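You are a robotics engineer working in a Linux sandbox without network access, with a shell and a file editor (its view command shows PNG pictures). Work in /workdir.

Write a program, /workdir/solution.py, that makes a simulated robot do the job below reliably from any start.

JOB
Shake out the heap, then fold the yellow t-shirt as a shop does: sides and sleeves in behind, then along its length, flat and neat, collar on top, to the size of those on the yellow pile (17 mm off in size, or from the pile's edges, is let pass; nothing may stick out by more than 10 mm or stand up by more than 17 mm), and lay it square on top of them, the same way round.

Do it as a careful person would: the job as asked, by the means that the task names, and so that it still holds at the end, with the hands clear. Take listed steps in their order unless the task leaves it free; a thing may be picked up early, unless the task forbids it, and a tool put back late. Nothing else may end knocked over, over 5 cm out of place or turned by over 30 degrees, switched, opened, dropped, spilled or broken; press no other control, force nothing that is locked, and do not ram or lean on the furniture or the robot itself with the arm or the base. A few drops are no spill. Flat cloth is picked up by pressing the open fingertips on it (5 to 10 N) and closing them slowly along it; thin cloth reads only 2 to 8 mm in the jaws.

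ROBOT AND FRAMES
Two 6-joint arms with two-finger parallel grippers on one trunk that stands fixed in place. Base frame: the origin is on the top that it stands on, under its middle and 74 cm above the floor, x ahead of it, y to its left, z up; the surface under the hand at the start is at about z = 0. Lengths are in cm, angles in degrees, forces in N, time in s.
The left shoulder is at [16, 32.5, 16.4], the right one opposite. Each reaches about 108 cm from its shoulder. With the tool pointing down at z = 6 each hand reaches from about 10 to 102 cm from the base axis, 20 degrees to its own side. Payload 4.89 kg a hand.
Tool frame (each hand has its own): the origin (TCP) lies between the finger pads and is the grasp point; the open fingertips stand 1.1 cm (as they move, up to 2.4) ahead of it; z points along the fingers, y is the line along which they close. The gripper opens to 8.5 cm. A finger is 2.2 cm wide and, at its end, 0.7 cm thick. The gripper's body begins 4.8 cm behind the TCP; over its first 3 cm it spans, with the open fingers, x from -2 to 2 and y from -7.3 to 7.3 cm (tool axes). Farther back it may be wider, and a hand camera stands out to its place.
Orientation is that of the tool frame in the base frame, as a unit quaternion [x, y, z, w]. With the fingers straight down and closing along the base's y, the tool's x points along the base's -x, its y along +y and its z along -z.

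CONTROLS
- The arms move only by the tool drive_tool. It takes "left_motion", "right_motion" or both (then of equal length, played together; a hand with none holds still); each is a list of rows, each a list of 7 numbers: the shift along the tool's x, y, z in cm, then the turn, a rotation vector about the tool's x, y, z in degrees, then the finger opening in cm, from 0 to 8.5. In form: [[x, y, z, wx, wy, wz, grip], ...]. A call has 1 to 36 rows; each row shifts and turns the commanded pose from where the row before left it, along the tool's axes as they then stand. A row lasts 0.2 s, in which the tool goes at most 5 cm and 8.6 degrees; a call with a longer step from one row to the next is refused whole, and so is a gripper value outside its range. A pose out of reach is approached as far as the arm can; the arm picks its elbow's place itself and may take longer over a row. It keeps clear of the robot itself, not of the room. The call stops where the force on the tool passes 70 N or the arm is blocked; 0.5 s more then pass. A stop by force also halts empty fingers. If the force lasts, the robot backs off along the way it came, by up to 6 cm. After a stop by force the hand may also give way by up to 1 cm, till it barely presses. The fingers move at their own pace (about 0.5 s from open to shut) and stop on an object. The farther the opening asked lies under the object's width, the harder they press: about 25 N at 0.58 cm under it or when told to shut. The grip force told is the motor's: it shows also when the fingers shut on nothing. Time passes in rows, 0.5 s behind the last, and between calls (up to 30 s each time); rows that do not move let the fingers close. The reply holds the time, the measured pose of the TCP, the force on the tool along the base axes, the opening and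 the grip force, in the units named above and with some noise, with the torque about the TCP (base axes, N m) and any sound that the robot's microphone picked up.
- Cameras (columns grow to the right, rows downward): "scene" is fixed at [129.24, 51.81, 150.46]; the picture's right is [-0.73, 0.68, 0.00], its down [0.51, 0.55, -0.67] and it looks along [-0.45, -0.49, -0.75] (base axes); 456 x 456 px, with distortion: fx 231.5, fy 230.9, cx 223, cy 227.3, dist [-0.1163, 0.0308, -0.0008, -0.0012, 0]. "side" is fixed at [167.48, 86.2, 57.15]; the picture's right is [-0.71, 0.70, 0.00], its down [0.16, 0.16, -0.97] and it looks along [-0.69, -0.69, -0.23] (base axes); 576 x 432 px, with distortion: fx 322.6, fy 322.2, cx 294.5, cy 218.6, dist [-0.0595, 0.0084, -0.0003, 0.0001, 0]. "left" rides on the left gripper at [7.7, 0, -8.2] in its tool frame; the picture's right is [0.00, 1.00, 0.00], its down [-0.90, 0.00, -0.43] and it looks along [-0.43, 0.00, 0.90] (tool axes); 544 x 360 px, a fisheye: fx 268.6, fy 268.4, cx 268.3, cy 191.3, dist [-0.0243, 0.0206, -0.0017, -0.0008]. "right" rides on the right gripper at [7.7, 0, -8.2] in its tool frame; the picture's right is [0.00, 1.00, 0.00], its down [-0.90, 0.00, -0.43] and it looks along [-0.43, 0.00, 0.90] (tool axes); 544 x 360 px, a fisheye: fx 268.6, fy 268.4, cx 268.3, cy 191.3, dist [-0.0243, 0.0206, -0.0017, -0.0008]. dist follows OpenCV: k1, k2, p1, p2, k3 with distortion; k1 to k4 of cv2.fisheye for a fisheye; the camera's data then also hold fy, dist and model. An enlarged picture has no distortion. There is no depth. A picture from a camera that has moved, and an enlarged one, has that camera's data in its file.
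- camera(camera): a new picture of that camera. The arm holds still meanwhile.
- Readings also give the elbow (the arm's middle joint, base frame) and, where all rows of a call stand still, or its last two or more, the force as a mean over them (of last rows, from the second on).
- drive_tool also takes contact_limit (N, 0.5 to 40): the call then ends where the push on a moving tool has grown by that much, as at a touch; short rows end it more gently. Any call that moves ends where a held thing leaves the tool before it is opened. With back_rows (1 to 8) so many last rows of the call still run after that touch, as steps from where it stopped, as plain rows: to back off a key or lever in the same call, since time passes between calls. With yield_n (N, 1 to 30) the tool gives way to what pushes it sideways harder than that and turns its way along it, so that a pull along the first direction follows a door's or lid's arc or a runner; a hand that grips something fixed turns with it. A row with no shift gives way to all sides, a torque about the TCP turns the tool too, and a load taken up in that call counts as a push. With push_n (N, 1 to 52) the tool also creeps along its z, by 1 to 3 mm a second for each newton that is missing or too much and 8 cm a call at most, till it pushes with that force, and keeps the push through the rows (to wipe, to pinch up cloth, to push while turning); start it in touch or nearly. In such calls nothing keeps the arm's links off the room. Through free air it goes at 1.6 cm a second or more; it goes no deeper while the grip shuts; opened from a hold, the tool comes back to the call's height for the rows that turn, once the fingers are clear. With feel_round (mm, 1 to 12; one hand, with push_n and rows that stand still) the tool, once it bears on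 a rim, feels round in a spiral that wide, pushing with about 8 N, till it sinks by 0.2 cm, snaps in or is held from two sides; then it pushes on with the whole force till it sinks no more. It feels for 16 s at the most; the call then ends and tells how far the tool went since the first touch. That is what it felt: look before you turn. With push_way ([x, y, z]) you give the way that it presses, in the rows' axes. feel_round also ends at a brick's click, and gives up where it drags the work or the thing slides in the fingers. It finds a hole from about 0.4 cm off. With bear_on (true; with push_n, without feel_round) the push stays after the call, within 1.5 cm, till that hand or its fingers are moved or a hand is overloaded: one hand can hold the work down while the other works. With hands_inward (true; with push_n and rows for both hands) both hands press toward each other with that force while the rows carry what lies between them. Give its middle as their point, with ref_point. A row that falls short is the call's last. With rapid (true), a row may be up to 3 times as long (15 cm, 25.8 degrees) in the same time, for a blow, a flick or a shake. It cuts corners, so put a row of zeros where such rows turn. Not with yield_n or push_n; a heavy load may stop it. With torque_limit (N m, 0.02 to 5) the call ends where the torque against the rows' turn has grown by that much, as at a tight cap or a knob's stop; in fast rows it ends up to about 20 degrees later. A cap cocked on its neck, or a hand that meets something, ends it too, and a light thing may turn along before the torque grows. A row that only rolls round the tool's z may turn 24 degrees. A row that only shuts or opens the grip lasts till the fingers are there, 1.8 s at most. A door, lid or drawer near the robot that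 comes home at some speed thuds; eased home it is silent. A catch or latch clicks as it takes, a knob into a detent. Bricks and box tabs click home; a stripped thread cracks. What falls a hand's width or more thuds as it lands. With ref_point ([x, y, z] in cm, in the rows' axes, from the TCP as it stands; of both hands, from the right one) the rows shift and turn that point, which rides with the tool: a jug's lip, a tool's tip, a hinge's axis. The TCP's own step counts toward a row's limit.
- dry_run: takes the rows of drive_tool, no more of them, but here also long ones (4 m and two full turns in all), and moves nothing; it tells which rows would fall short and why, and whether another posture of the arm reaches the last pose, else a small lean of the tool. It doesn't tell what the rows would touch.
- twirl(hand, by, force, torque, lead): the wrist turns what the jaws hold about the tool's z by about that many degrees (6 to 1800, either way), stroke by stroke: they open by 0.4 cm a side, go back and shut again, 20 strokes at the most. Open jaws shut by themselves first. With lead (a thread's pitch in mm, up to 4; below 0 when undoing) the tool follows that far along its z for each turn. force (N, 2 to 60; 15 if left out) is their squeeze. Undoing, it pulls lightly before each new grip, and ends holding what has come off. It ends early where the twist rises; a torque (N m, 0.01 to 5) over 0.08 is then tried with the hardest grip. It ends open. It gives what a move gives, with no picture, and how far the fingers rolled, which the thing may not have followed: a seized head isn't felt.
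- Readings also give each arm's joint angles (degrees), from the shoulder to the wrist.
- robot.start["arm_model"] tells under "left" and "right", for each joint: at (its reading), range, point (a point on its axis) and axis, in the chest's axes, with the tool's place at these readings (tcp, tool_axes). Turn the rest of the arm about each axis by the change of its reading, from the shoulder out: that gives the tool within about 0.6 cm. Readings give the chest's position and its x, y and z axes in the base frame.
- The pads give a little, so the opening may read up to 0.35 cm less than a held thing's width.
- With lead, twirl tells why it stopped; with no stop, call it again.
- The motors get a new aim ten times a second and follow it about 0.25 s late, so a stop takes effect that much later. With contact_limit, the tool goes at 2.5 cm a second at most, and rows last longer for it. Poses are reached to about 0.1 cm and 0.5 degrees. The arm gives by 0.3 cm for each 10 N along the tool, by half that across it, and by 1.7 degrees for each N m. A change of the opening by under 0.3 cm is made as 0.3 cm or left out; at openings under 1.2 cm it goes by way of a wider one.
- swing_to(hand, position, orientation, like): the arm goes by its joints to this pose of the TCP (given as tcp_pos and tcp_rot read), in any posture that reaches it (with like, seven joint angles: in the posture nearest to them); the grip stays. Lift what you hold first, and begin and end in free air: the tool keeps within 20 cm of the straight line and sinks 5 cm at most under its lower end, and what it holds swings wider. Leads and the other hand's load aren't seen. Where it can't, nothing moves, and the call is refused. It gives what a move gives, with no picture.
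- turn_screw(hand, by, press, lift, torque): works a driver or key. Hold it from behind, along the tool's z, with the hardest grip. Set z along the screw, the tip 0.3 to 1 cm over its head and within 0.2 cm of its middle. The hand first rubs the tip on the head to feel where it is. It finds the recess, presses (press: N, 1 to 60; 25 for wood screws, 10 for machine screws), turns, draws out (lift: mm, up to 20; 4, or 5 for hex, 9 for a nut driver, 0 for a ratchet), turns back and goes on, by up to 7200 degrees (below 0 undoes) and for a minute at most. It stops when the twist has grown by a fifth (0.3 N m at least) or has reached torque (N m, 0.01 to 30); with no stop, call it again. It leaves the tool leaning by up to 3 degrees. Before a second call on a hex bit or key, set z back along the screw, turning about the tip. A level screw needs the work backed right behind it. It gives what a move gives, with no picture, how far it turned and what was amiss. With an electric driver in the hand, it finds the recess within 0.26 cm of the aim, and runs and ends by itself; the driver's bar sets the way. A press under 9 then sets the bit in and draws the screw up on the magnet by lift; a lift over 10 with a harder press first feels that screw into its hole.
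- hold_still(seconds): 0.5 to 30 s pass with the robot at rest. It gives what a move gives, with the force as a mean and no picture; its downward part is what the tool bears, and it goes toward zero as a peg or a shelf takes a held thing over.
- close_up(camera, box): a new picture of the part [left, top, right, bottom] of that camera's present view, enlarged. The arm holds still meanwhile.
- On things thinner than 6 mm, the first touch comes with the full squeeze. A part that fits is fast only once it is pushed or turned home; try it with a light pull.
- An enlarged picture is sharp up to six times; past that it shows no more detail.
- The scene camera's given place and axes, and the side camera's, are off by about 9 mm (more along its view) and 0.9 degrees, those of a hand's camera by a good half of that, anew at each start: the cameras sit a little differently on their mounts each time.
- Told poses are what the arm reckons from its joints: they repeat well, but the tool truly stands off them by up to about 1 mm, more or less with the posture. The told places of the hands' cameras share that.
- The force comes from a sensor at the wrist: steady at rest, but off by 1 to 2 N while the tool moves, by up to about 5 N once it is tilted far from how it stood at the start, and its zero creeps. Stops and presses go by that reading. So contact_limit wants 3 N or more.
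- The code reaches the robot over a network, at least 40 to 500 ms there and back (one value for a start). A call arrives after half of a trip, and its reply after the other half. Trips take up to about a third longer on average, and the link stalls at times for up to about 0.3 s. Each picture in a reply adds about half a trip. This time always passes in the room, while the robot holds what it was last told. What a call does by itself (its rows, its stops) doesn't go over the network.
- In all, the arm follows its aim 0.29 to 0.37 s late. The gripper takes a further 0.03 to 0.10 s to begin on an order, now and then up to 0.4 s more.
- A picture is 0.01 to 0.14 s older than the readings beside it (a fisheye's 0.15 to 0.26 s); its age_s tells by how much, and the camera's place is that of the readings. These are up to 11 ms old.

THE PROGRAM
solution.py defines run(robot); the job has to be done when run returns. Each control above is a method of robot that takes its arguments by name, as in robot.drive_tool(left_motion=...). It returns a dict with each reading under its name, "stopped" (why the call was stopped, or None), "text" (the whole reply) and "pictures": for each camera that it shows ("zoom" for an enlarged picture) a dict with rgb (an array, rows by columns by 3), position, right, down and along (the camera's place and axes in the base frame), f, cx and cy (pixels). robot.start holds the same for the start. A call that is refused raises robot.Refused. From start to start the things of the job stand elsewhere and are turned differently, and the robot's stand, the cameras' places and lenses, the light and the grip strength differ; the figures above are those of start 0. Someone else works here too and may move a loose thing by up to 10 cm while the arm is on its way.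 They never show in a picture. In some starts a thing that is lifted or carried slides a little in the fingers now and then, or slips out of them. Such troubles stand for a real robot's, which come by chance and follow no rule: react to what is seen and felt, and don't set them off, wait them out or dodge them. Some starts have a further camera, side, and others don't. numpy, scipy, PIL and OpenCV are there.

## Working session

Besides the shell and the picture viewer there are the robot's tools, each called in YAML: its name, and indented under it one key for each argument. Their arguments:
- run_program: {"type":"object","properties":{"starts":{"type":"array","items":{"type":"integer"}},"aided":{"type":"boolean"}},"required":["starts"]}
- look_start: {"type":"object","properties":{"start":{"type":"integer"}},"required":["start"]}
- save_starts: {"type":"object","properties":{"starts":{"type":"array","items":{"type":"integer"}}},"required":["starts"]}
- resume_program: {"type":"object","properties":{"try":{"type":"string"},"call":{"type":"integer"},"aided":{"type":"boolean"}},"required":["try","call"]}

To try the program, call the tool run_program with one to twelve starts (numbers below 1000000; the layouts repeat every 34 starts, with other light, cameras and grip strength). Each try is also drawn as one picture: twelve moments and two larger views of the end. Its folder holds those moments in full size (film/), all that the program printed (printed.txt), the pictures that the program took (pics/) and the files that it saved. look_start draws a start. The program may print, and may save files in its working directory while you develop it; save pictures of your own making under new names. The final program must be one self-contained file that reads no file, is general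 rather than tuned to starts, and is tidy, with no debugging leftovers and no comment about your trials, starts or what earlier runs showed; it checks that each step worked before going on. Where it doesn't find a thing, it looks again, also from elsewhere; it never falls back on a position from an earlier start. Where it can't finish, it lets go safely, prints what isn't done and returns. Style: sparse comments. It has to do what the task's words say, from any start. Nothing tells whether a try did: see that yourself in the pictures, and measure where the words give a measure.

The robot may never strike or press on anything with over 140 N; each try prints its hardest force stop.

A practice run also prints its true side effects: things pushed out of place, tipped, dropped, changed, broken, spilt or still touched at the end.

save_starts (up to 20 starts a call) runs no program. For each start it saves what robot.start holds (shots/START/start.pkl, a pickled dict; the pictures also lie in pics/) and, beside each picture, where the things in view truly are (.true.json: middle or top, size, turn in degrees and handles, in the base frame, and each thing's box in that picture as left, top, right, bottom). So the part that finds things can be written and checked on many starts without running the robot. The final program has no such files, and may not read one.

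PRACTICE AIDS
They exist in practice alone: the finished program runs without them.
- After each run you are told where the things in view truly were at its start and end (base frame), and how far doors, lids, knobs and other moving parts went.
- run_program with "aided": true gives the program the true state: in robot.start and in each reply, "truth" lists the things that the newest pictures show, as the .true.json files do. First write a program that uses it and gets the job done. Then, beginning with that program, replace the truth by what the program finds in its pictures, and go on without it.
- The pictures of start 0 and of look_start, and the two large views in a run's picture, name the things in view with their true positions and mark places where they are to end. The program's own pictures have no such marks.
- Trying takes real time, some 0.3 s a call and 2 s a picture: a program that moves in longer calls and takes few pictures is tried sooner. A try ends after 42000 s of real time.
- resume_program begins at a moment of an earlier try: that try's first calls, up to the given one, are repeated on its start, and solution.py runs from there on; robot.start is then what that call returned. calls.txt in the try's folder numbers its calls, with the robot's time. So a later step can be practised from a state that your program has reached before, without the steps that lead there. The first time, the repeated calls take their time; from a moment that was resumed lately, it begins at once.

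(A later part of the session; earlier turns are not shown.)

```bash
cd /workdir; cat src/j_work.py
```

```text
# ---------------------------------------------------------------- carrying out plans

PRESS, STIFFNESS = 7.3, 33.0


class Hands:
    """Pinches cloth and takes it through a plan's stages."""

    def __init__(self, rig):
        self.rig = rig

    def holding(self):
        return np.array([0.1 < self.rig.width(i) < 1.6 and self.rig.state[i, 6] == 0 for i in (0, 1)])

    def pinch(self, plan, used=(True, True)):
        """Presses the open fingertips on the cloth and closes them along it; tells whether the hands hold it."""
        rig, used = self.rig, np.array(used)
        plan.states[:, ~used, 2] += 6
        rig.travel(*plan["above"][0])
        plan.states[..., 3] += 360 * np.round((rig.state[:, 3] - plan.states[0, :, 3]) / 360)
        above, goal = plan["above"][0], plan["pinch"][0]
        opening, lowest = above[0, 6], goal[:, 2] - 0.8
        goal[:, 6] = opening
        goal[:, 2] += 0.4 * np.sin(np.radians(np.hypot(goal[:, 4], goal[:, 5]))) - 0.08
        zero = np.array([rig.force(i)[2] for i in (0, 1)])
        for _ in range(8):
            rig.follow([goal], contact_limit=12)
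            push = np.array([rig.force(i)[2] for i in (0, 1)]) - zero
            say(rig, "press %s" % push.round(1))  # dev
            off = used & (np.abs(push - PRESS) > 3.3)
            if not off.any():
                break
            heights = np.where(push < 1.5, np.minimum(goal[:, 2], rig.state[:, 2] - 0.3), rig.state[:, 2] + (push - PRESS) / STIFFNESS)
            goal = rig.state.copy()
            goal[off, 2] = np.maximum(heights, lowest)[off]
        rows = np.repeat(rig.state[None], 4, axis=0)
        rows[..., 6] = opening * np.array([0.72, 0.45, 0.2, 0])[:, None]
        rows[::2, :, :4] += [(*0.11 * heading(yaw), 0, 1.0) for yaw in rig.state[:, 3]]
        rig.play(rows)
        say(rig, "pinched")  # dev
        if self.holding()[used].all():
            return True
        self.let_go()
        return False

    def move(self, keys, step=4.6, **options):
        """Follows the keys to their end, also where the cloth slips out of a hand."""
        rig = self.rig
        rows = densify(np.concatenate([rig.state[None], keys]), step)
        while len(rows):
            held = self.holding().sum()
            stopped = rig.play(rows, **options)
            say(rig, "moved")  # dev
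            if not stopped:
                break
            if self.holding().sum() >= held:
                raise Trouble("the arms were stopped on their way")
            reached = np.abs(rows - rig.state)[..., :3].sum((1, 2)).argmin()
            rows = densify(np.concatenate([rig.state[None], rows[min(reached + 1, len(rows) - 1):]]))

    def stretch(self, plan, most=9.0):
        """Moves the hands apart till the cloth is taut and fits the rest of the plan to that; gives their distance."""
        rig, planned = self.rig, plan["stretch"][-1]
        left, right = fingertips(planned)
        apart = np.array([[1], [-1]]) * np.r_[unit(left - right), 0, 0, 0, 0] / 2
        later = plan.states[np.flatnonzero(plan.stages == "stretch")[-1]:]
        widest = max([extra for extra in np.arange(0, most + 0.1, 1.5) if rig.room(planned + extra * apart) > 2.8], default=0)
        if self.holding().all():
            rig.follow([planned + widest * apart], contact_limit=4)
            say(rig, "stretched")  # dev
        gap = dist(*fingertips(rig.state)) - 0.9
        extra = gap - dist(left, right)
        if extra > 0:
            extra = max([share * extra for share in (0.25, 0.5, 0.75, 1) if rig.room(later + share * extra * apart).min() > 2.5], default=0)
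        later += extra * apart
        return gap

    def shake(self, plan):
        down, up = plan["shake"]
        self.move([up])
        if self.holding().all():
            self.rig.follow([down, down, up, up, down, down, up], step=14, turn=24, rapid=True)
            say(self.rig, "shaken")  # dev

    def release(self, plan):
        self.rig.follow([plan[stage][-1] for stage in ("open", "wipe", "rise")], step=[0.06, 1.2, 4.6])
        say(self.rig, "released")  # dev

    def let_go(self):
        """Opens the fingers, low down if they hold cloth, and lifts them clear."""
        rig = self.rig
        if self.holding().any():
            rig.follow([[changed(state, z=min(state[2], 15)) for state in rig.state]], contact_limit=8)
        opened = np.array([changed(state, (0, 0, 0.3), grip=max(state[6], 4.0)) for state in rig.state])
        rig.follow([opened, [changed(state, z=max(state[2], 12)) for state in opened]], step=[0.11, 4.6])


# ---------------------------------------------------------------- the job

class Job:
    def __init__(self, robot):
        self.rig = Rig(robot)
        self.eyes, self.hands = Eyes(self.rig), Hands(self.rig)
        self.todo = ["finding the shirt and the pile", "shaking the shirt out", "folding its sides in", "folding it onto the pile"]

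    def find(self):
        """Surveys the table, and tells the pile from the heap."""
        for rise in (0, 5, -4):
            TAG[0] = "survey"  # dev
            try:
                views = self.eyes.survey(rise)
                table = MAP.fill(find_table(views))
                self.eyes.table = MAP.depth(table)
                yellow, others = find_things(views, table)
                yellow.sort(key=lambda mask: -mask.sum())
                centres = [MAP.points()[mask][:, :2].mean(0) for mask in yellow]
                log("yellow", [(c.round(1).tolist(), m.sum() / 4) for c, m in zip(centres, yellow)], "others", [(MAP.points()[m][:, :2].mean(0).round().tolist(), m.sum() / 4) for m in others])  # dev
                for k, centre in enumerate(centres if len(centres) > 1 else []):
                    pile = self.see_pile(centre)
                    if pile:
                        self.scene = Scene(self.rig, table, others)
                        self.scene.set_pile(pile)
                        self.place = centres[k == 0]
                        return
            except Trouble as trouble:
                print("Looking again:", trouble)
        raise Trouble("the heap and the yellow pile were not both found")

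    def see_pile(self, centre, shunned=False):
        TAG[0] = "pile"  # dev
        return as_pile(self.eyes.look(centre, 5.0, 19.0, 38.0, 28.0), centre, self.eyes.table, shunned)

    def see_shirt(self, radius=31.0):
        """The shirt's outline, looked for farther around where it isn't wholly in view."""
        TAG[0] = "shirt"  # dev
        pile, shape = self.scene.pile, None
        for wider in (0, 8, 20):
            views = self.eyes.look(self.place, 0.5, radius + wider, min(60.0, 15 + 1.25 * (radius + wider)), enlarged=wider < 20)
            for view in views:
                view.cover(np.array([at(corner, z) for corner in pile.corners(1.2) for z in (0.0, pile.top)]))
            try:
                shape = Shape(views, self.place, 0.5, self.eyes.table, np.any([~self.scene.table, *self.scene.others], axis=0))
            except Trouble:
                continue
            self.place = shape.centre
            log("shape", shape.centre.round(1), "area", round(shape.area), "cut", round(shape.cut, 3), "red", shape.reds)  # dev
            if shape.cut < 0.02 or wider:
                break
        if shape is None:
            raise Trouble("the shirt is not to be seen")
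        return shape

    def spread(self):
        """Hangs the shirt by its tips, then by its hem, till it lies flat and face down; gives its outline and frame."""
        shunned, hem_tries, radius = [], 0, 22.0
        for cycle in range(12):
            budget(cycle)  # dev
            shape, radius = self.see_shirt(radius), 31.0
            frame, miss = shape.hem(reach=10)
            u, v = frame.uv(shape.rim).T
            armpits = [u[side * v > HALF_WIDTH + 1.5].max(initial=0) for side in (1, -1)]
            face = -1 if shape.red_side(frame) * self.scene.pile.red_side > 0 else 1
            log("hem", frame.origin.round(1), round(frame.angle, 1), "miss", round(miss, 2), "top", u.min().round(1), "reach", v.max().round(1), v.min().round(1), "armpits", np.round(armpits, 1), "face", face, shape.red_side(frame))  # dev
            plan = NO_PLAN
            if miss < 0.6:
                if u.min() < 4.5 and min(v.max(), -v.min()) > 17.5 and shape.red is None:
                    frame = shape.hem(reach=21, angles=[frame.angle])[0]
                    if self.layout.folding_cost(frame, 300) < 300:
                        return shape, frame
                if hem_tries < 3 and max(armpits) < 24.5:
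                    plan, lay = self.by_the_hem(shape, frame, face)
            hem_tries = hem_tries + 1 if plan.cost < np.inf else 0
            if not hem_tries:
                plan, lay = self.by_the_tips(shape, shunned)
            log("plan", "hem" if hem_tries else "tips", round(plan.cost, 1), plan.twists, "lay", lay.end.round(), round(bearing(lay.way)), lay.side, "pinch", plan["pinch"].round(1).tolist())  # dev
            if not self.hands.pinch(plan):
                shunned = [] if hem_tries or shunned else [fingertips(plan["pinch"][0])[:, :2]]
                continue
            self.hands.move(plan["lift"])
            gap = self.hands.stretch(plan)
            log("gap", round(gap, 1))  # dev
            if hem_tries != 1:
                self.hands.shake(plan)
            self.hands.move(np.concatenate([plan["shake"][-1:], plan["lay"]]), step=3)
            by_sleeves = -3.5 < gap - SLEEVE_SPAN < 7.5 or not self.hands.holding().all()
            shunned = [] if hem_tries or by_sleeves else [fingertips(self.rig.state)[:, :2]]
            self.hands.release(plan)
            self.place = lay.end - (20 if hem_tries else 13) * lay.way
        raise Trouble("the shirt does not come to lie flat")

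    def by_the_hem(self, shape, frame, face):
        corners = [shape.hem_corner(frame, side, HALF_WIDTH - 1.5, 1.1) for side in (1, -1)]
        options = [(corners[::side], self.layout.folding[side * face]) for side in (1, -1)]
        return self.layout.spreading(options, 2.7, HEM_SPAN, FLIPS)

    def by_the_tips(self, shape, shunned):
        """Plans to hang the shirt by the two tips of its outline that lie farthest apart."""
        pairs = sorted(itertools.combinations(shape.corners(), 2), key=lambda pair: -dist(pair[0][0], pair[1][0]) - 4 * (pair[0][1] + pair[1][1]))
        lays = self.layout.opening_places(SLEEVE_SPAN, 32)
        for (a, _), (b, _) in pairs[:12]:
            if not any(max(min(dist(tip, spot) for spot in spots) for tip in (a, b)) < 6 for spots in shunned):
                tips = [shape.inside(tip, 1.3) for tip in (a, b)]
                plan, lay = self.layout.spreading([(tips[::order], lays) for order in (1, -1)], 3.0, SLEEVE_SPAN, TWISTS)
                if lay:
                    return plan, lay
        raise Trouble("no two tips of the shirt are within reach")

    def fold_sides(self, shape, frame):
        """Folds one side in, then the other; gives the strip's outline and frame."""
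        half, halves = self.scene.pile.width / 2, [HALF_WIDTH, HALF_WIDTH]
        for k, side in enumerate((1, -1)):
            for attempt in range(4):
                u, v = frame.uv(shape.rim).T
                out = side * v - half
                needed = [out[u < 22].max() > 2.2, out[u > 30].max() > 2.2]
                log("side", side, "frame", frame.origin.round(1), round(frame.angle, 1), "edge", shape.edge(frame, side, 2, 40)[::2].round(1), needed)  # dev
                if not any(needed):
                    break
                if attempt == 3:
                    raise Trouble("a side of the shirt stays out")
                self.fold_side(shape, frame, side, half - 0.55, needed)
                self.place = frame.xy((LENGTH / 2, 0))
                shape = self.see_shirt(28.0)
                fits = [shape.hem([*halves[:k], reach, *halves[k + 1:]], angles=[frame.angle]) for reach in (half, HALF_WIDTH)]
                frame, miss = min(fits, key=lambda fit: fit[1])
                log("refit", [round(fit[1], 2) for fit in fits])  # dev
                if miss > 1.0:
                    raise Trouble("the shirt has lost its shape")
            halves[k] = half
            frame = self.squared(shape, frame, [1, -1][:k + 1], half)
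        log("strip", frame.origin.round(1), round(frame.angle, 1), (shape.edge(frame, 1, 4, 42) + shape.edge(frame, -1, 4, 42))[::2].round(1))  # dev
        return shape, shape.box(frame.angle)

    @staticmethod
    def squared(shape, frame, sides, half):
        """The frame that runs along the folded edges."""
        offsets = np.mean([side * (shape.edge(frame, side, 6, 41) - half) for side in sides], axis=0)
        slope, offset = np.polyfit(np.arange(6, 42), offsets, 1)
        return Frame(frame.xy((0, offset)), frame.angle + math.degrees(slope))

    def fold_side(self, shape, frame, side, crease, needed):
        u, v = frame.uv(shape.rim).T
        k = np.argmax(np.where(u < 22, side * v - 0.45 * u, -np.inf))
        tip = np.array([u[k], v[k]])
        sleeve = frame.uv(shape.inside(frame.xy(tip + 1.5 * unit([14, side * 15] - tip)), 1.1))
        hem = np.array([LENGTH - 1.6, side * (np.median(shape.edge(frame, side, LENGTH - 4, LENGTH - 2)) - 1.1)])
        grips = np.where(np.array(needed)[:, None], [sleeve, hem], np.array([SLEEVE_GRIP, HEM_GRIP]) * [1, side])
        plan = self.layout.side_fold(frame, grips, side * crease, 250)
        if plan is NO_PLAN:
            raise Trouble("a side of the shirt is out of reach")
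        has_hem = frame.uv(plan["pinch"][0, :, :2])[:, 0] > 25
        log("fold", grips.round(1).tolist(), round(plan.cost, 1), plan["pinch"].round(1).tolist(), plan["fold"][-1].round(1).tolist())  # dev
        if self.hands.pinch(plan, np.where(has_hem, needed[1], needed[0])):
            self.hands.move(plan["fold"], step=3.5)
            self.hands.release(plan)

    def see_folded(self, box):
        self.place = box.centre
        shape = self.see_shirt(box.length / 2 + 7)
        box = shape.box(box.angle)
        log("box", box.origin.round(1), np.round([box.angle, box.length, box.width], 1))  # dev
        return shape, box

    def fold_hem(self, shape, box):
        """Folds the strip's hem up to its collar."""
        for _ in range(3):
            plan = self.layout.hem_fold(box, max(self.scene.pile.length, box.length / 2))
            if plan is NO_PLAN:
                raise Trouble("the hem is out of reach")
            log("hem fold", round(plan.cost, 1), plan["pinch"].round(1).tolist(), plan["fold"][-1].round(1).tolist())  # dev
            if self.hands.pinch(plan):
                self.hands.move(plan["fold"], step=4)
                self.hands.release(plan)
                snap(self.rig, at(box.xy((11, 0)), 2), 17, "hemfold")  # dev
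                box = Box(box.xy((11.5, 0)), box.angle, 26, box.width)
            shape, box = self.see_folded(box)
            if box.length < 27:
                return shape, box
        raise Trouble("the hem does not stay folded")

    def stack(self, shape, box):
        """Lifts the folded shirt and lays it on the pile."""
        pile = self.see_pile(self.scene.pile.centre, MAP.fill(box.corners(1.5)))
        if pile:
            self.scene.set_pile(pile)
        for attempt in range(3):
            plan = self.layout.placing(box)
            if plan is NO_PLAN:
                raise Trouble("the pile is out of reach with the shirt")
            log("stack", box.origin.round(1), np.round([box.angle, box.length, box.width], 1), round(plan.cost, 1), plan["pinch"].round(1).tolist(), plan["lay"][-1].round(1).tolist())  # dev
            if self.hands.pinch(plan):
                break
            shape, box = self.see_folded(box)
        else:
            raise Trouble("the folded shirt cannot be picked up")
        self.hands.move(plan["lift"], step=4)
        snap(self.rig, fingertips(self.rig.state).mean(0) - box.length / 2 * UP, box.length / 2 + 6, "hang")  # dev
        self.hands.move(plan["lay"], step=3)
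        snap(self.rig, at(self.scene.pile.centre, 7), 17, "laid")  # dev
        self.hands.release(plan)
        self.plan = plan  # dev

    def check(self):
        pile = self.scene.pile
        TAG[0] = "final"  # dev
        views = self.eyes.look(pile.centre, pile.top + 2, 19.0, 38.0, 28.0)
        snap(self.rig, at(pile.centre, 7), 17, "end")  # dev
        keep("pilebox", vars(pile))  # dev
        pat(self)  # dev

    def do(self):
        self.find()
        self.layout = Layout(Planner(self.rig, self.scene))
        self.todo.pop(0)
        shape, frame = self.spread()
        self.todo.pop(0)
        shape, box = self.fold_sides(shape, frame)
        self.todo.pop(0)
        if STYLE[0] != "Z":
            shape, box = self.fold_hem(shape, box)
        self.stack(shape, box)
        self.check()
        self.todo.pop(0)


def run(robot):
    setup(robot)  # dev
    job = Job(robot)
    try:
        job.do()
    except (Trouble, robot.Refused) as trouble:
        log("TROUBLE", trouble)  # dev
        job.hands.let_go()
        print(f"Stopped: {trouble}. Not done: {', '.join(job.todo)}.")
```

```bash
cd /workdir; cat src/b_kin.py src/c_rig.py src/e_hands.py
```

```text
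# ---------------------------------------------------------------- arm geometry

UPPER, FORE, OFFSET, WRIST, FLANGE = 42.5, 39.2, 13.4, 10.0, 24.2
MAST = np.array([[[0, 0, 0], [0, 0, 6]], [[-7, 0, 10], [4, 0, 10]], [[0, 0, 8], [-15, 0, 78]],
                 [[-13, 0, 78], [-13, 0, 90]]], float)
MAST_RADII = np.array([5.5, 4.5, 2.5, 6.0])
MAST_SLACK = np.array([0.5, 0.5, 1.0, 1.5, 2.0, 2.5, 2.5, 2.5, 2.5])
LINK_RADII = np.array([7.5, 7.5, 5.5, 6.0, 4.5, 4.2, 4.2, 4.2, 2.2, 2.5, 1.5])


def segment_gaps(a, b):
    """Distances between the segments a (..., m, 2, dim) and b (..., n, 2, dim), as (..., m, n)."""
    a, b = (np.moveaxis(x, (-2, -1), (0, 1)).astype(np.float32, order="C") for x in (a[..., :, None, :, :], b[..., None, :, :, :]))
    u, v, w = a[1] - a[0], b[1] - b[0], [p - q for p, q in zip(a[0], b[0])]
    uu, vv, uv, uw, vw = (sum(p * q for p, q in zip(x, y)) for x, y in ((u, u), (v, v), (u, v), (u, w), (v, w)))
    s = np.clip((uv * vw - vv * uw) / np.maximum(uu * vv - uv * uv, 1e-3), 0, 1)
    t = np.clip((uv * s + vw) / (vv + 1e-6), 0, 1)
    s = np.clip((uv * t - uw) / (uu + 1e-6), 0, 1)
    return np.sqrt(sum((z + s * x - t * y) ** 2 for x, y, z in zip(u, v, w)))


class Arm:
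    """Closed-form posture (elbow up) of one arm, with its links as capsules."""

    def __init__(self, start, hand):
        model = start["arm_model"][hand]
        self.base = np.array(model["point"][0]) + start["chest position"]
        self.side = model["axis"][0][2]
        self.limits = np.delete(np.array(model["range"]), 2, axis=0)

    def solve(self, pos, rot):
        """For arrays of poses: the joint angles, the links, and the room (cm) left by the arm's own limits."""
        x, y, z = rot[..., 0], rot[..., 1], rot[..., 2]
        wrist = pos - FLANGE * z
        d = wrist - self.base
        radius = np.hypot(d[..., 0], d[..., 1])
        az = np.arctan2(d[..., 1], d[..., 0]) - self.side * np.arcsin(np.minimum(OFFSET / (radius + 1e-9), 1))
        out = np.stack([np.cos(az), np.sin(az), 0 * az], -1)
        across = self.side * np.cross(UP, out)
        axis5 = self.side * unit(np.cross(z, across))
        elbow_end = d - WRIST * axis5
        r, h = (elbow_end * out).sum(-1), elbow_end[..., 2]
        span = np.hypot(r, h)
        bend = np.arccos(np.clip((span ** 2 - UPPER ** 2 - FORE ** 2) / (2 * UPPER * FORE), -1, 1))
        lift = np.arctan2(r, h) - np.arctan2(FORE * np.sin(bend), UPPER + FORE * np.cos(bend))
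        joints = np.degrees(np.stack([
            self.side * ((az + np.pi) % (2 * np.pi) - np.pi), lift, bend,
            lift + bend + np.arctan2(axis5[..., 2], (axis5 * out).sum(-1)),
            np.arccos(np.clip((z * across).sum(-1), -1, 1)),
            self.side * np.arctan2((axis5 * y).sum(-1), -(axis5 * x).sum(-1))], -1))
        base = self.base + 0 * pos
        elbow = base + UPPER * (np.sin(lift)[..., None] * out + np.cos(lift)[..., None] * UP)
        knuckle = wrist - WRIST * axis5
        lens = pos + 7.7 * x - 9.0 * z
        links = np.stack([np.stack(ends, -2) for ends in (
            (base - 16 * UP, base + UP), (base, base + 15 * across), (base + 13.8 * across, elbow + 13.8 * across),
            (elbow + 15 * across, elbow + across), (elbow + 0.7 * across, knuckle - 12.7 * across),
            (knuckle - 14 * across, knuckle), (knuckle - 1.5 * axis5, wrist), (wrist - 1.5 * z, pos - 10 * z),
            (lens - 2 * y, lens + 2 * y), (pos - 6 * z - 4.5 * y, pos - 6 * z + 4.5 * y), (pos - 4 * z, pos + z))], -3)
        joint_room = np.minimum(joints - self.limits[:, 0], self.limits[:, 1] - joints)
        joint_room[..., 4] = np.minimum(joints[..., 4], 180 - joints[..., 4]) - 15
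        own = segment_gaps(links[..., :3, :, :], links[..., 5:, :, :]) - LINK_RADII[:3, None] - LINK_RADII[5:]
        hand = segment_gaps(links[..., 4:5, :, :], links[..., 8:, :, :]) - LINK_RADII[4] - LINK_RADII[8:]
        mast = segment_gaps(MAST, links[..., 2:, :, :]) - MAST_RADII[:, None] - LINK_RADII[2:] + MAST_SLACK
        room = np.minimum.reduce([joint_room.min(-1) / 2, UPPER + FORE - span, radius - OFFSET - 3,
                                  own.min((-1, -2)), hand.min((-1, -2)), mast.min((-1, -2))])
        return joints, links, room


def arms_gap(links_a, links_b):
    return (segment_gaps(links_a, links_b) - LINK_RADII[:, None] - LINK_RADII).min((-1, -2))


def arms_gaps(links_a, links_b, far=6.5):
    """The gap for each of one arm's postures with each of the other's; wide gaps are not worked out."""
    means = [links.mean(0) for links in (links_a, links_b)]
    spread = [np.linalg.norm(links - mean, axis=-1).max((0, 2)) + LINK_RADII for links, mean in zip((links_a, links_b), means)]
    m, n = np.nonzero(segment_gaps(*means) - spread[0][:, None] - spread[1] < far)
    gaps = segment_gaps(links_a.swapaxes(0, 1)[m], links_b.swapaxes(0, 1)[n])
    return (gaps - (LINK_RADII[m] + LINK_RADII[n])[:, None, None]).min(0, initial=far)


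# ---------------------------------------------------------------- motion

FLOOR = 17.0
SCALES = np.array([1, 1, 1, 0.2, 0.4, 0.4, 0])


class Trouble(Exception):
    """A step did not work."""


def pose(xy, z, yaw, grip, lean=(0.0, 0.0)):
    """A hand's state: place, yaw, lean along x and y, finger opening."""
    return np.array([xy[0], xy[1], z, yaw, lean[0], lean[1], grip], float)


def changed(state, shift=(0.0, 0.0), z=None, grip=None):
    state = state.copy()
    state[:len(shift)] += shift
    if z is not None:
        state[2] = z
    if grip is not None:
        state[6] = grip
    return state


def rotations(states):
    flat = states.reshape(-1, 7)
    lean = Rotation.from_rotvec(np.stack([-flat[:, 5], flat[:, 4], 0 * flat[:, 0]], -1), degrees=True)
    turn = Rotation.from_euler("z", flat[:, 3], degrees=True)
    return ((lean * turn).as_matrix() * [-1.0, 1.0, -1.0]).reshape(states.shape[:-1] + (3, 3))


def densify(keys, step=4.6, turn=8.0):
    """Key states (n, 2, 7) of both hands, the first where they stand, to one state a row."""
    steps = np.broadcast_to(step, len(keys) - 1)
    rows = []
    for a, b, length in zip(keys, keys[1:], steps):
        d = b - a
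        spin, tilt = np.abs(d[:, 3]), np.hypot(d[:, 4], d[:, 5])
        lean = np.radians(np.maximum(np.hypot(a[:, 4], a[:, 5]), np.hypot(b[:, 4], b[:, 5])))
        count = max(np.linalg.norm(d[:, :3], axis=1).max() / length, np.sqrt(spin ** 2 + tilt ** 2 + spin * tilt * lean).max() / turn, 1)
        count = math.ceil(count - 1e-6)
        rows += [a + d * (k + 1) / count for k in range(count)]
    return np.array(rows)


def shortened(keys, free):
    """The keys after the first, without those that can be skipped."""
    way, k = [], 0
    while k < len(keys) - 1:
        k = next(n for n in range(len(keys) - 1, k, -1) if n == k + 1 or free(keys[k], keys[n]))
        way.append(keys[k])
    return np.array(way)


class Rig:
    """Both arms, driven by states in the base frame."""

    def __init__(self, robot):
        self.robot = robot
        self.arms = [Arm(robot.start, hand) for hand in HANDS]
        self.random = np.random.default_rng(0)
        self.state = np.zeros((2, 7))
        self.state[:, 6] = [8.5 if robot.start[hand + "_width"] > 1.5 else 0.0 for hand in HANDS]
        self.read(robot.start)

    def read(self, reply):
        self.reply = reply
        for i, hand in enumerate(HANDS):
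            rot = Rotation.from_quat(reply[hand + "_tcp_rot"]).as_matrix()
            lean = unit(-rot[:2, 2]) * math.degrees(math.acos(min(1.0, -rot[2, 2])))
            yaw = bearing(-(tool(0, lean) @ tool(0).T).T[:2] @ rot[:, 0])
            joints = reply[hand + "_joint angles"]
            near = self.arms[i].side * (joints[0] - joints[6])
            give = 0.03 * max(0.0, reply[hand + "_wrist_force"][2] - 2.0)
            place = np.array(reply[hand + "_tcp_pos"]) - give * UP
            self.state[i, :6] = [*place, near + wrap(yaw - near), *lean]
        return reply

    def width(self, i):
        return self.reply[HANDS[i] + "_width"]

    def force(self, i):
        return np.array(self.reply[HANDS[i] + "_wrist_force"])

    def unwound(self, i, state):
        """The same state, with the yaw that lies within the wrist's range."""
        joints = self.arms[i].solve(state[:3], rotations(state))[0]
        near = self.arms[i].side * (joints[0] - joints[5])
        return np.array([*state[:3], near + wrap(state[3] - near), *state[4:]])

    def rooms(self, states):
        """For pairs of states (..., 2, 7): the clearance of the left arm, of the right arm, and between the two."""
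        solved = [arm.solve(states[..., i, :3], rotations(states[..., i, :])) for i, arm in enumerate(self.arms)]
        return np.stack([solved[0][2], solved[1][2], arms_gap(solved[0][1], solved[1][1])], -1)

    def room(self, states):
        return self.rooms(states).min(-1)

    def play(self, rows, **options):
        """Sends the states (n, 2, 7) as rows; returns why the robot stopped, or None."""
        states = np.concatenate([self.state[None], rows])
        rots = rotations(states)
        motion = {}
        for i, hand in enumerate(HANDS):
            if np.ptp(states[:, i], axis=0).max() > 1e-6:
                before = rots[:-1, i].transpose(0, 2, 1)
                shifts = np.einsum("nij,nj->ni", before, np.diff(states[:, i, :3], axis=0))
                turns = Rotation.from_matrix(before @ rots[1:, i]).as_rotvec(degrees=True)
                motion[hand + "_motion"] = np.hstack([shifts, turns, np.clip(states[1:, i, 6:], 0, 8.5)])
        for first in range(0, len(rows) if motion else 0, 36):
            self.read(self.robot.drive_tool(**{k: m[first:first + 36].tolist() for k, m in motion.items()}, **options))
            self.state[:, 6] = rows[first:first + 36][-1, :, 6]
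            if self.reply["stopped"]:
                return self.reply["stopped"]
        return None

    def follow(self, keys, step=4.6, turn=8.0, **options):
        return self.play(densify(np.concatenate([self.state[None], keys]), step, turn), **options)

    def route(self, goal, margin):
        """Key states that take the hands to the goal, clear of the robot and above what lies on the table."""
        ends = np.array([self.state, goal])
        spare = self.rooms(ends) - 0.25

        def free(*keys):
            rows = densify(np.array(keys), 3.0, 6.0)
            away = rows[:, None] - ends
            lowest = np.minimum(FLOOR, (ends[..., 2] + 2 * np.linalg.norm(away[..., :2], axis=-1)).min(1))
            far = np.linalg.norm(away * SCALES, axis=-1)
            need = np.minimum(margin, (spare + 0.04 * np.concatenate([far, far.max(-1, keepdims=True)], -1)).min(1))
            return (rows[..., 2] > lowest - 0.1).all() and (self.rooms(rows) >= need).all()

        def joined(a, b):
            ways = ([a, b], [a, np.array([b[0], a[1]]), b], [a, np.array([a[0], b[1]]), b])
            return next((way for way in ways if free(*way)), None)

        raised, moving = ends.copy(), np.linalg.norm((goal - self.state) * SCALES, axis=-1) > 0.5
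        raised[:, moving, 2] = np.maximum(raised[:, moving, 2], FLOOR)
        trees = [[[end, top] if free(end, top) else [end]] for end, top in zip(ends, raised)]
        side, branch = 0, trees[0][0]
        for attempt in range(1500):
            if branch:
                other = min(trees[1 - side], key=lambda way: np.linalg.norm((way[-1] - branch[-1]) * SCALES) * self.random.uniform(1, 2))
                middle = joined(branch[-1], other[-1])
                if middle:
                    return shortened((branch + middle + other[::-1])[::1 - 2 * side], free)
            side = attempt % 2
            branch = trees[side][self.random.integers(len(trees[side]))]
            branch = branch + [self.wander(branch[-1])]
            branch = branch if free(*branch[-2:]) else None
            trees[side] += [branch] if branch else []
        raise Trouble("no free way for the arms")

    def wander(self, states):
        """The states with one hand moved at random, mostly up and toward upright."""
        states, i, size = states.copy(), self.random.integers(2), self.random.choice([4, 10, 20])
        states[i, :6] += size * self.random.normal([0, 0, 0.4, 0, 0, 0], [1, 1, 0.6, 2, 1, 1])
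        states[i, 2] = min(states[i, 2], 55)
        states[i, 4:6] *= 1 - size / 25
        states[i] = self.unwound(i, states[i])
        return states

    def travel(self, left=None, right=None):
        goal = np.array([self.state[i] if s is None else self.unwound(i, s) for i, s in enumerate((left, right))])
        for margin in (3.8, 5.0, 6.0):
            keys = self.route(goal, margin)
            keys[:, :, 6] = goal[:, 6]
            if not self.follow(keys) and np.abs(self.state - goal)[:, :3].max() < 2.0:
                return
            log("SHORT", margin, keys.round(1).tolist(), self.state.round(1).tolist(), self.reply["text"])  # dev
        raise Trouble("an arm did not get through")


# ---------------------------------------------------------------- planning for two hands that hold cloth

REACH = 2.4
LEANS = np.array([(a, b) for a in range(-75, 76, 15) for b in range(-75, 76, 15) if math.hypot(a, b) < 80], float)
NUDGES = np.array(list(itertools.product((-10, -5, 0, 5, 10), repeat=2)), float)
FLIPS = list(itertools.product((0, 180), repeat=2))
TWISTS = list(itertools.product(range(0, 360, 30), repeat=2))


def finger_reach(opening):
    return math.sqrt(32.66 - (opening / 2 - 0.6) ** 2) - 3.3


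def fingertips(states):
    return states[..., :3] + REACH * rotations(states)[..., 2]


def touching_corner(states):
    """Where a leaning fingertip meets the table, from its middle, in the tool's axes."""
    return -0.7 * np.tanh(4 * rotations(states)[..., 2, :1]) * [1, 0, 0]


def strain(room):
    return 0.15 * np.maximum(0, 6.5 - room) ** 2 + 40 * np.maximum(0, 3.3 - room)


class Path:
    """Marks for both hands: states whose places are the fingertips' and whose leans are only wished for."""

    def __init__(self):
        self.marks, self.stages, self.weights = [], [], []

    def add(self, stage, tips, angle, grip=0.0, roll=(0.0, 0.0), weight=0.25):
        """The hands face each other along the angle, which points from the right one to the left."""
        splay = 12 * heading(angle)
        mark = np.array([[*tips[0], angle - 180, *(roll + splay), grip], [*tips[1], angle, *(roll - splay), grip]])
        last = self.marks[-1] if self.marks else mark
        count = math.ceil(max(np.linalg.norm(mark[:, :3] - last[:, :3], axis=1).max() / 11, 1))
        self.marks += [last + (mark - last) * (k + 1) / count for k in range(count)]
        self.stages += [stage] * count
        self.weights += [0.25] * (count - 1) + [weight]

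    def hold(self, stage, centre, z, angle, gap, **options):
        reach = gap / 2 * heading(angle)
        self.add(stage, [at(centre + reach, z), at(centre - reach, z)], angle, **options)

    def carry(self, stage, centre, z, angle, gap):
        """Goes to that hold, turning the line between the hands on the way."""
        left, right = self.marks[-1][:, :3]
        begun = self.marks[-1][1, 3]
        begin = np.array([*(left + right) / 2, begun + wrap(bearing(left - right) - begun), dist(left, right)])
        change = np.array([*centre, z, angle, gap]) - begin
        count = math.ceil(max(np.linalg.norm(change[:3]) + abs(change[3]) * gap / 115, abs(change[3]) / 2, 1) / 11)
        for share in np.arange(1, count + 1) / count:
            x, y, height, turn, apart = begin + change * [share, share, math.sqrt(share), share, share]
            self.hold(stage, np.array([x, y]), height, turn, apart)


class Plan:
    def __init__(self, cost, states=None, stages=(), twists=None):
        self.cost, self.states, self.stages, self.twists = cost, states, np.array(stages), twists

    def __getitem__(self, stage):
        return self.states[self.stages == stage].copy()


NO_PLAN = Plan(np.inf)


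def cheapest_way(own, moves, pairs):
    """One choice a mark for each hand, at the least sum of their own, moving and shared costs."""
    if not pairs:
        return [np.array(x) for x in zip(*(cheapest_chain(own[i], moves[i]) for i in (0, 1)))]
    total, steps = own[0][0][:, None] + own[1][0] + pairs.get(0, 0), []
    for k in range(1, len(own[0])):
        first = total[:, None, :] + moves[0][k - 1][:, :, None]
        second = first.min(0)[:, :, None] + moves[1][k - 1][None]
        steps.append((first.argmin(0), second.argmin(1)))
        total = second.min(1) + own[0][k][:, None] + own[1][k] + pairs.get(k, 0)
    chain = [np.unravel_index(total.argmin(), total.shape)]
    for first, second in steps[::-1]:
        right = second[chain[-1]]
        chain.append((first[chain[-1][0], right], right))
    return np.array([total.min()]), np.array(chain[::-1]).T


def cheapest_chain(own, moves):
    total, steps = own[0], []
    for cost, move in zip(own[1:], moves):
        steps.append((total[:, None] + move).argmin(0))
        total = (total[:, None] + move).min(0) + cost
    chain = [total.argmin()]
    for step in steps[::-1]:
        chain.append(step[chain[-1]])
    return total.min(), chain[::-1]


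class Planner:
    """Leans and turns the hands along a path so that the arms keep clear of the robot and of the scene."""

    def __init__(self, rig, scene):
        self.rig, self.scene = rig, scene

    def options(self, i, path, twist, leans):
        """States, links, costs and costs of moving on, for leans (marks, n, 2) along and across the hand's yaw."""
        marks = np.array(path.marks)
        states = np.repeat(marks[:, i, None], leans.shape[1], axis=1)
        odd = wrap(2 * twist) / 2
        lifted = np.cumsum(~np.isin(path.stages, ("now", "above", "pinch"))) / (path.stages.count("lift") + 1e-9)
        states[..., 3] += (twist - odd * np.minimum(lifted, 1))[:, None]
        yaw = np.radians(states[..., 3:4])
        states[..., 4:6] = leans * np.cos(yaw) + leans[..., ::-1] * [-1, 1] * np.sin(yaw)
        rots = rotations(states)
        states[..., :3] -= REACH * rots[..., 2]
        _, links, room = self.rig.arms[i].solve(states[..., :3], rots)
        cost = strain(np.minimum(room, self.scene.headroom(links) + 2.5))
        cost += np.array(path.weights)[:, None] * ((states[..., 4:6] - marks[:, i, None, 4:6]) ** 2).sum(-1) / 900
        cost += 1e3 * (np.isin(path.stages, ("above", "pinch"))[:, None] & (leans[..., 1] != 0))
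        tops = np.stack([marks[:, 0, :3], marks[:, :, :3].mean(1), marks[:, 1, :3]], 1)
        curtain = segment_gaps(links[:, :, :4], np.stack([tops, tops * [1, 1, 0]], 2)[:, None]) - LINK_RADII[:4, None]
        cost += 0.1 * np.maximum(0, 3 - curtain.min((-1, -2))) ** 2
        jumps = np.linalg.norm(leans[:-1, :, None] - leans[1:, None], axis=-1)
        moves = (jumps / 40) ** 2 + 1e3 * (jumps > 22)
        return states, links, cost, moves

    def together(self, sides, bound):
        pairs = {}
        while True:
            costs, chain = cheapest_way([side[2] for side in sides], [side[3] for side in sides], pairs)
            if costs.sum() >= bound:
                return np.inf, chain
            links = [side[1][np.arange(len(picks)), picks] for side, picks in zip(sides, chain)]
            tight = [k for k in np.flatnonzero(arms_gap(*links) < 6) if k not in pairs]
            if not tight:
                return costs.sum(), chain
            pairs.update({k: strain(arms_gaps(sides[0][1][k], sides[1][1][k])) for k in tight})

    def plans(self, path, twists, bound):
        """Plans for these turns of the two hands about their own axes, the cheapest first."""
        coarse = np.broadcast_to(LEANS, (len(path.marks), *LEANS.shape))
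        sides = [{twist: self.options(i, path, twist, coarse) for twist in {pair[i] for pair in twists}} for i in (0, 1)]
        alone = [{twist: cheapest_chain(*side[2:])[0] for twist, side in choices.items()} for choices in sides]
        extra = {pair: sum(0.5 * abs(heading(t)[1]) + 0.3 * (abs(wrap(t)) > 90) for t in pair) for pair in twists}
        found = []
        for least, pair in sorted((alone[0][pair[0]] + alone[1][pair[1]] + extra[pair], pair) for pair in twists):
            cost, chain = self.together([sides[i][pair[i]] for i in (0, 1)], 2 * bound + 5) if least < 2 * bound else (np.inf, None)
            if cost < np.inf:
                fine = [self.options(i, path, pair[i], LEANS[chain[i]][:, None] + NUDGES) for i in (0, 1)]
                cost, chain = self.together(fine, bound)
                states = np.stack([side[0][np.arange(len(picks)), picks] for side, picks in zip(fine, chain)], 1)
                if "pinch" in path.stages:
                    states[..., :3] -= np.einsum("khij,hj->khi", rotations(states), touching_corner(states[1]))
                if cost < bound and self.rig.room(densify(states)).min() > 2.8:
                    found.append(Plan(cost + extra[pair], states, path.stages, pair))
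                    bound = min(bound, cost + 2.0 * (len(twists) > 4))
        return sorted(found, key=lambda plan: plan.cost)

    def fit(self, path, twists=FLIPS, bound=150.0):
        return (self.plans(path, twists, bound) + [NO_PLAN])[0]
```

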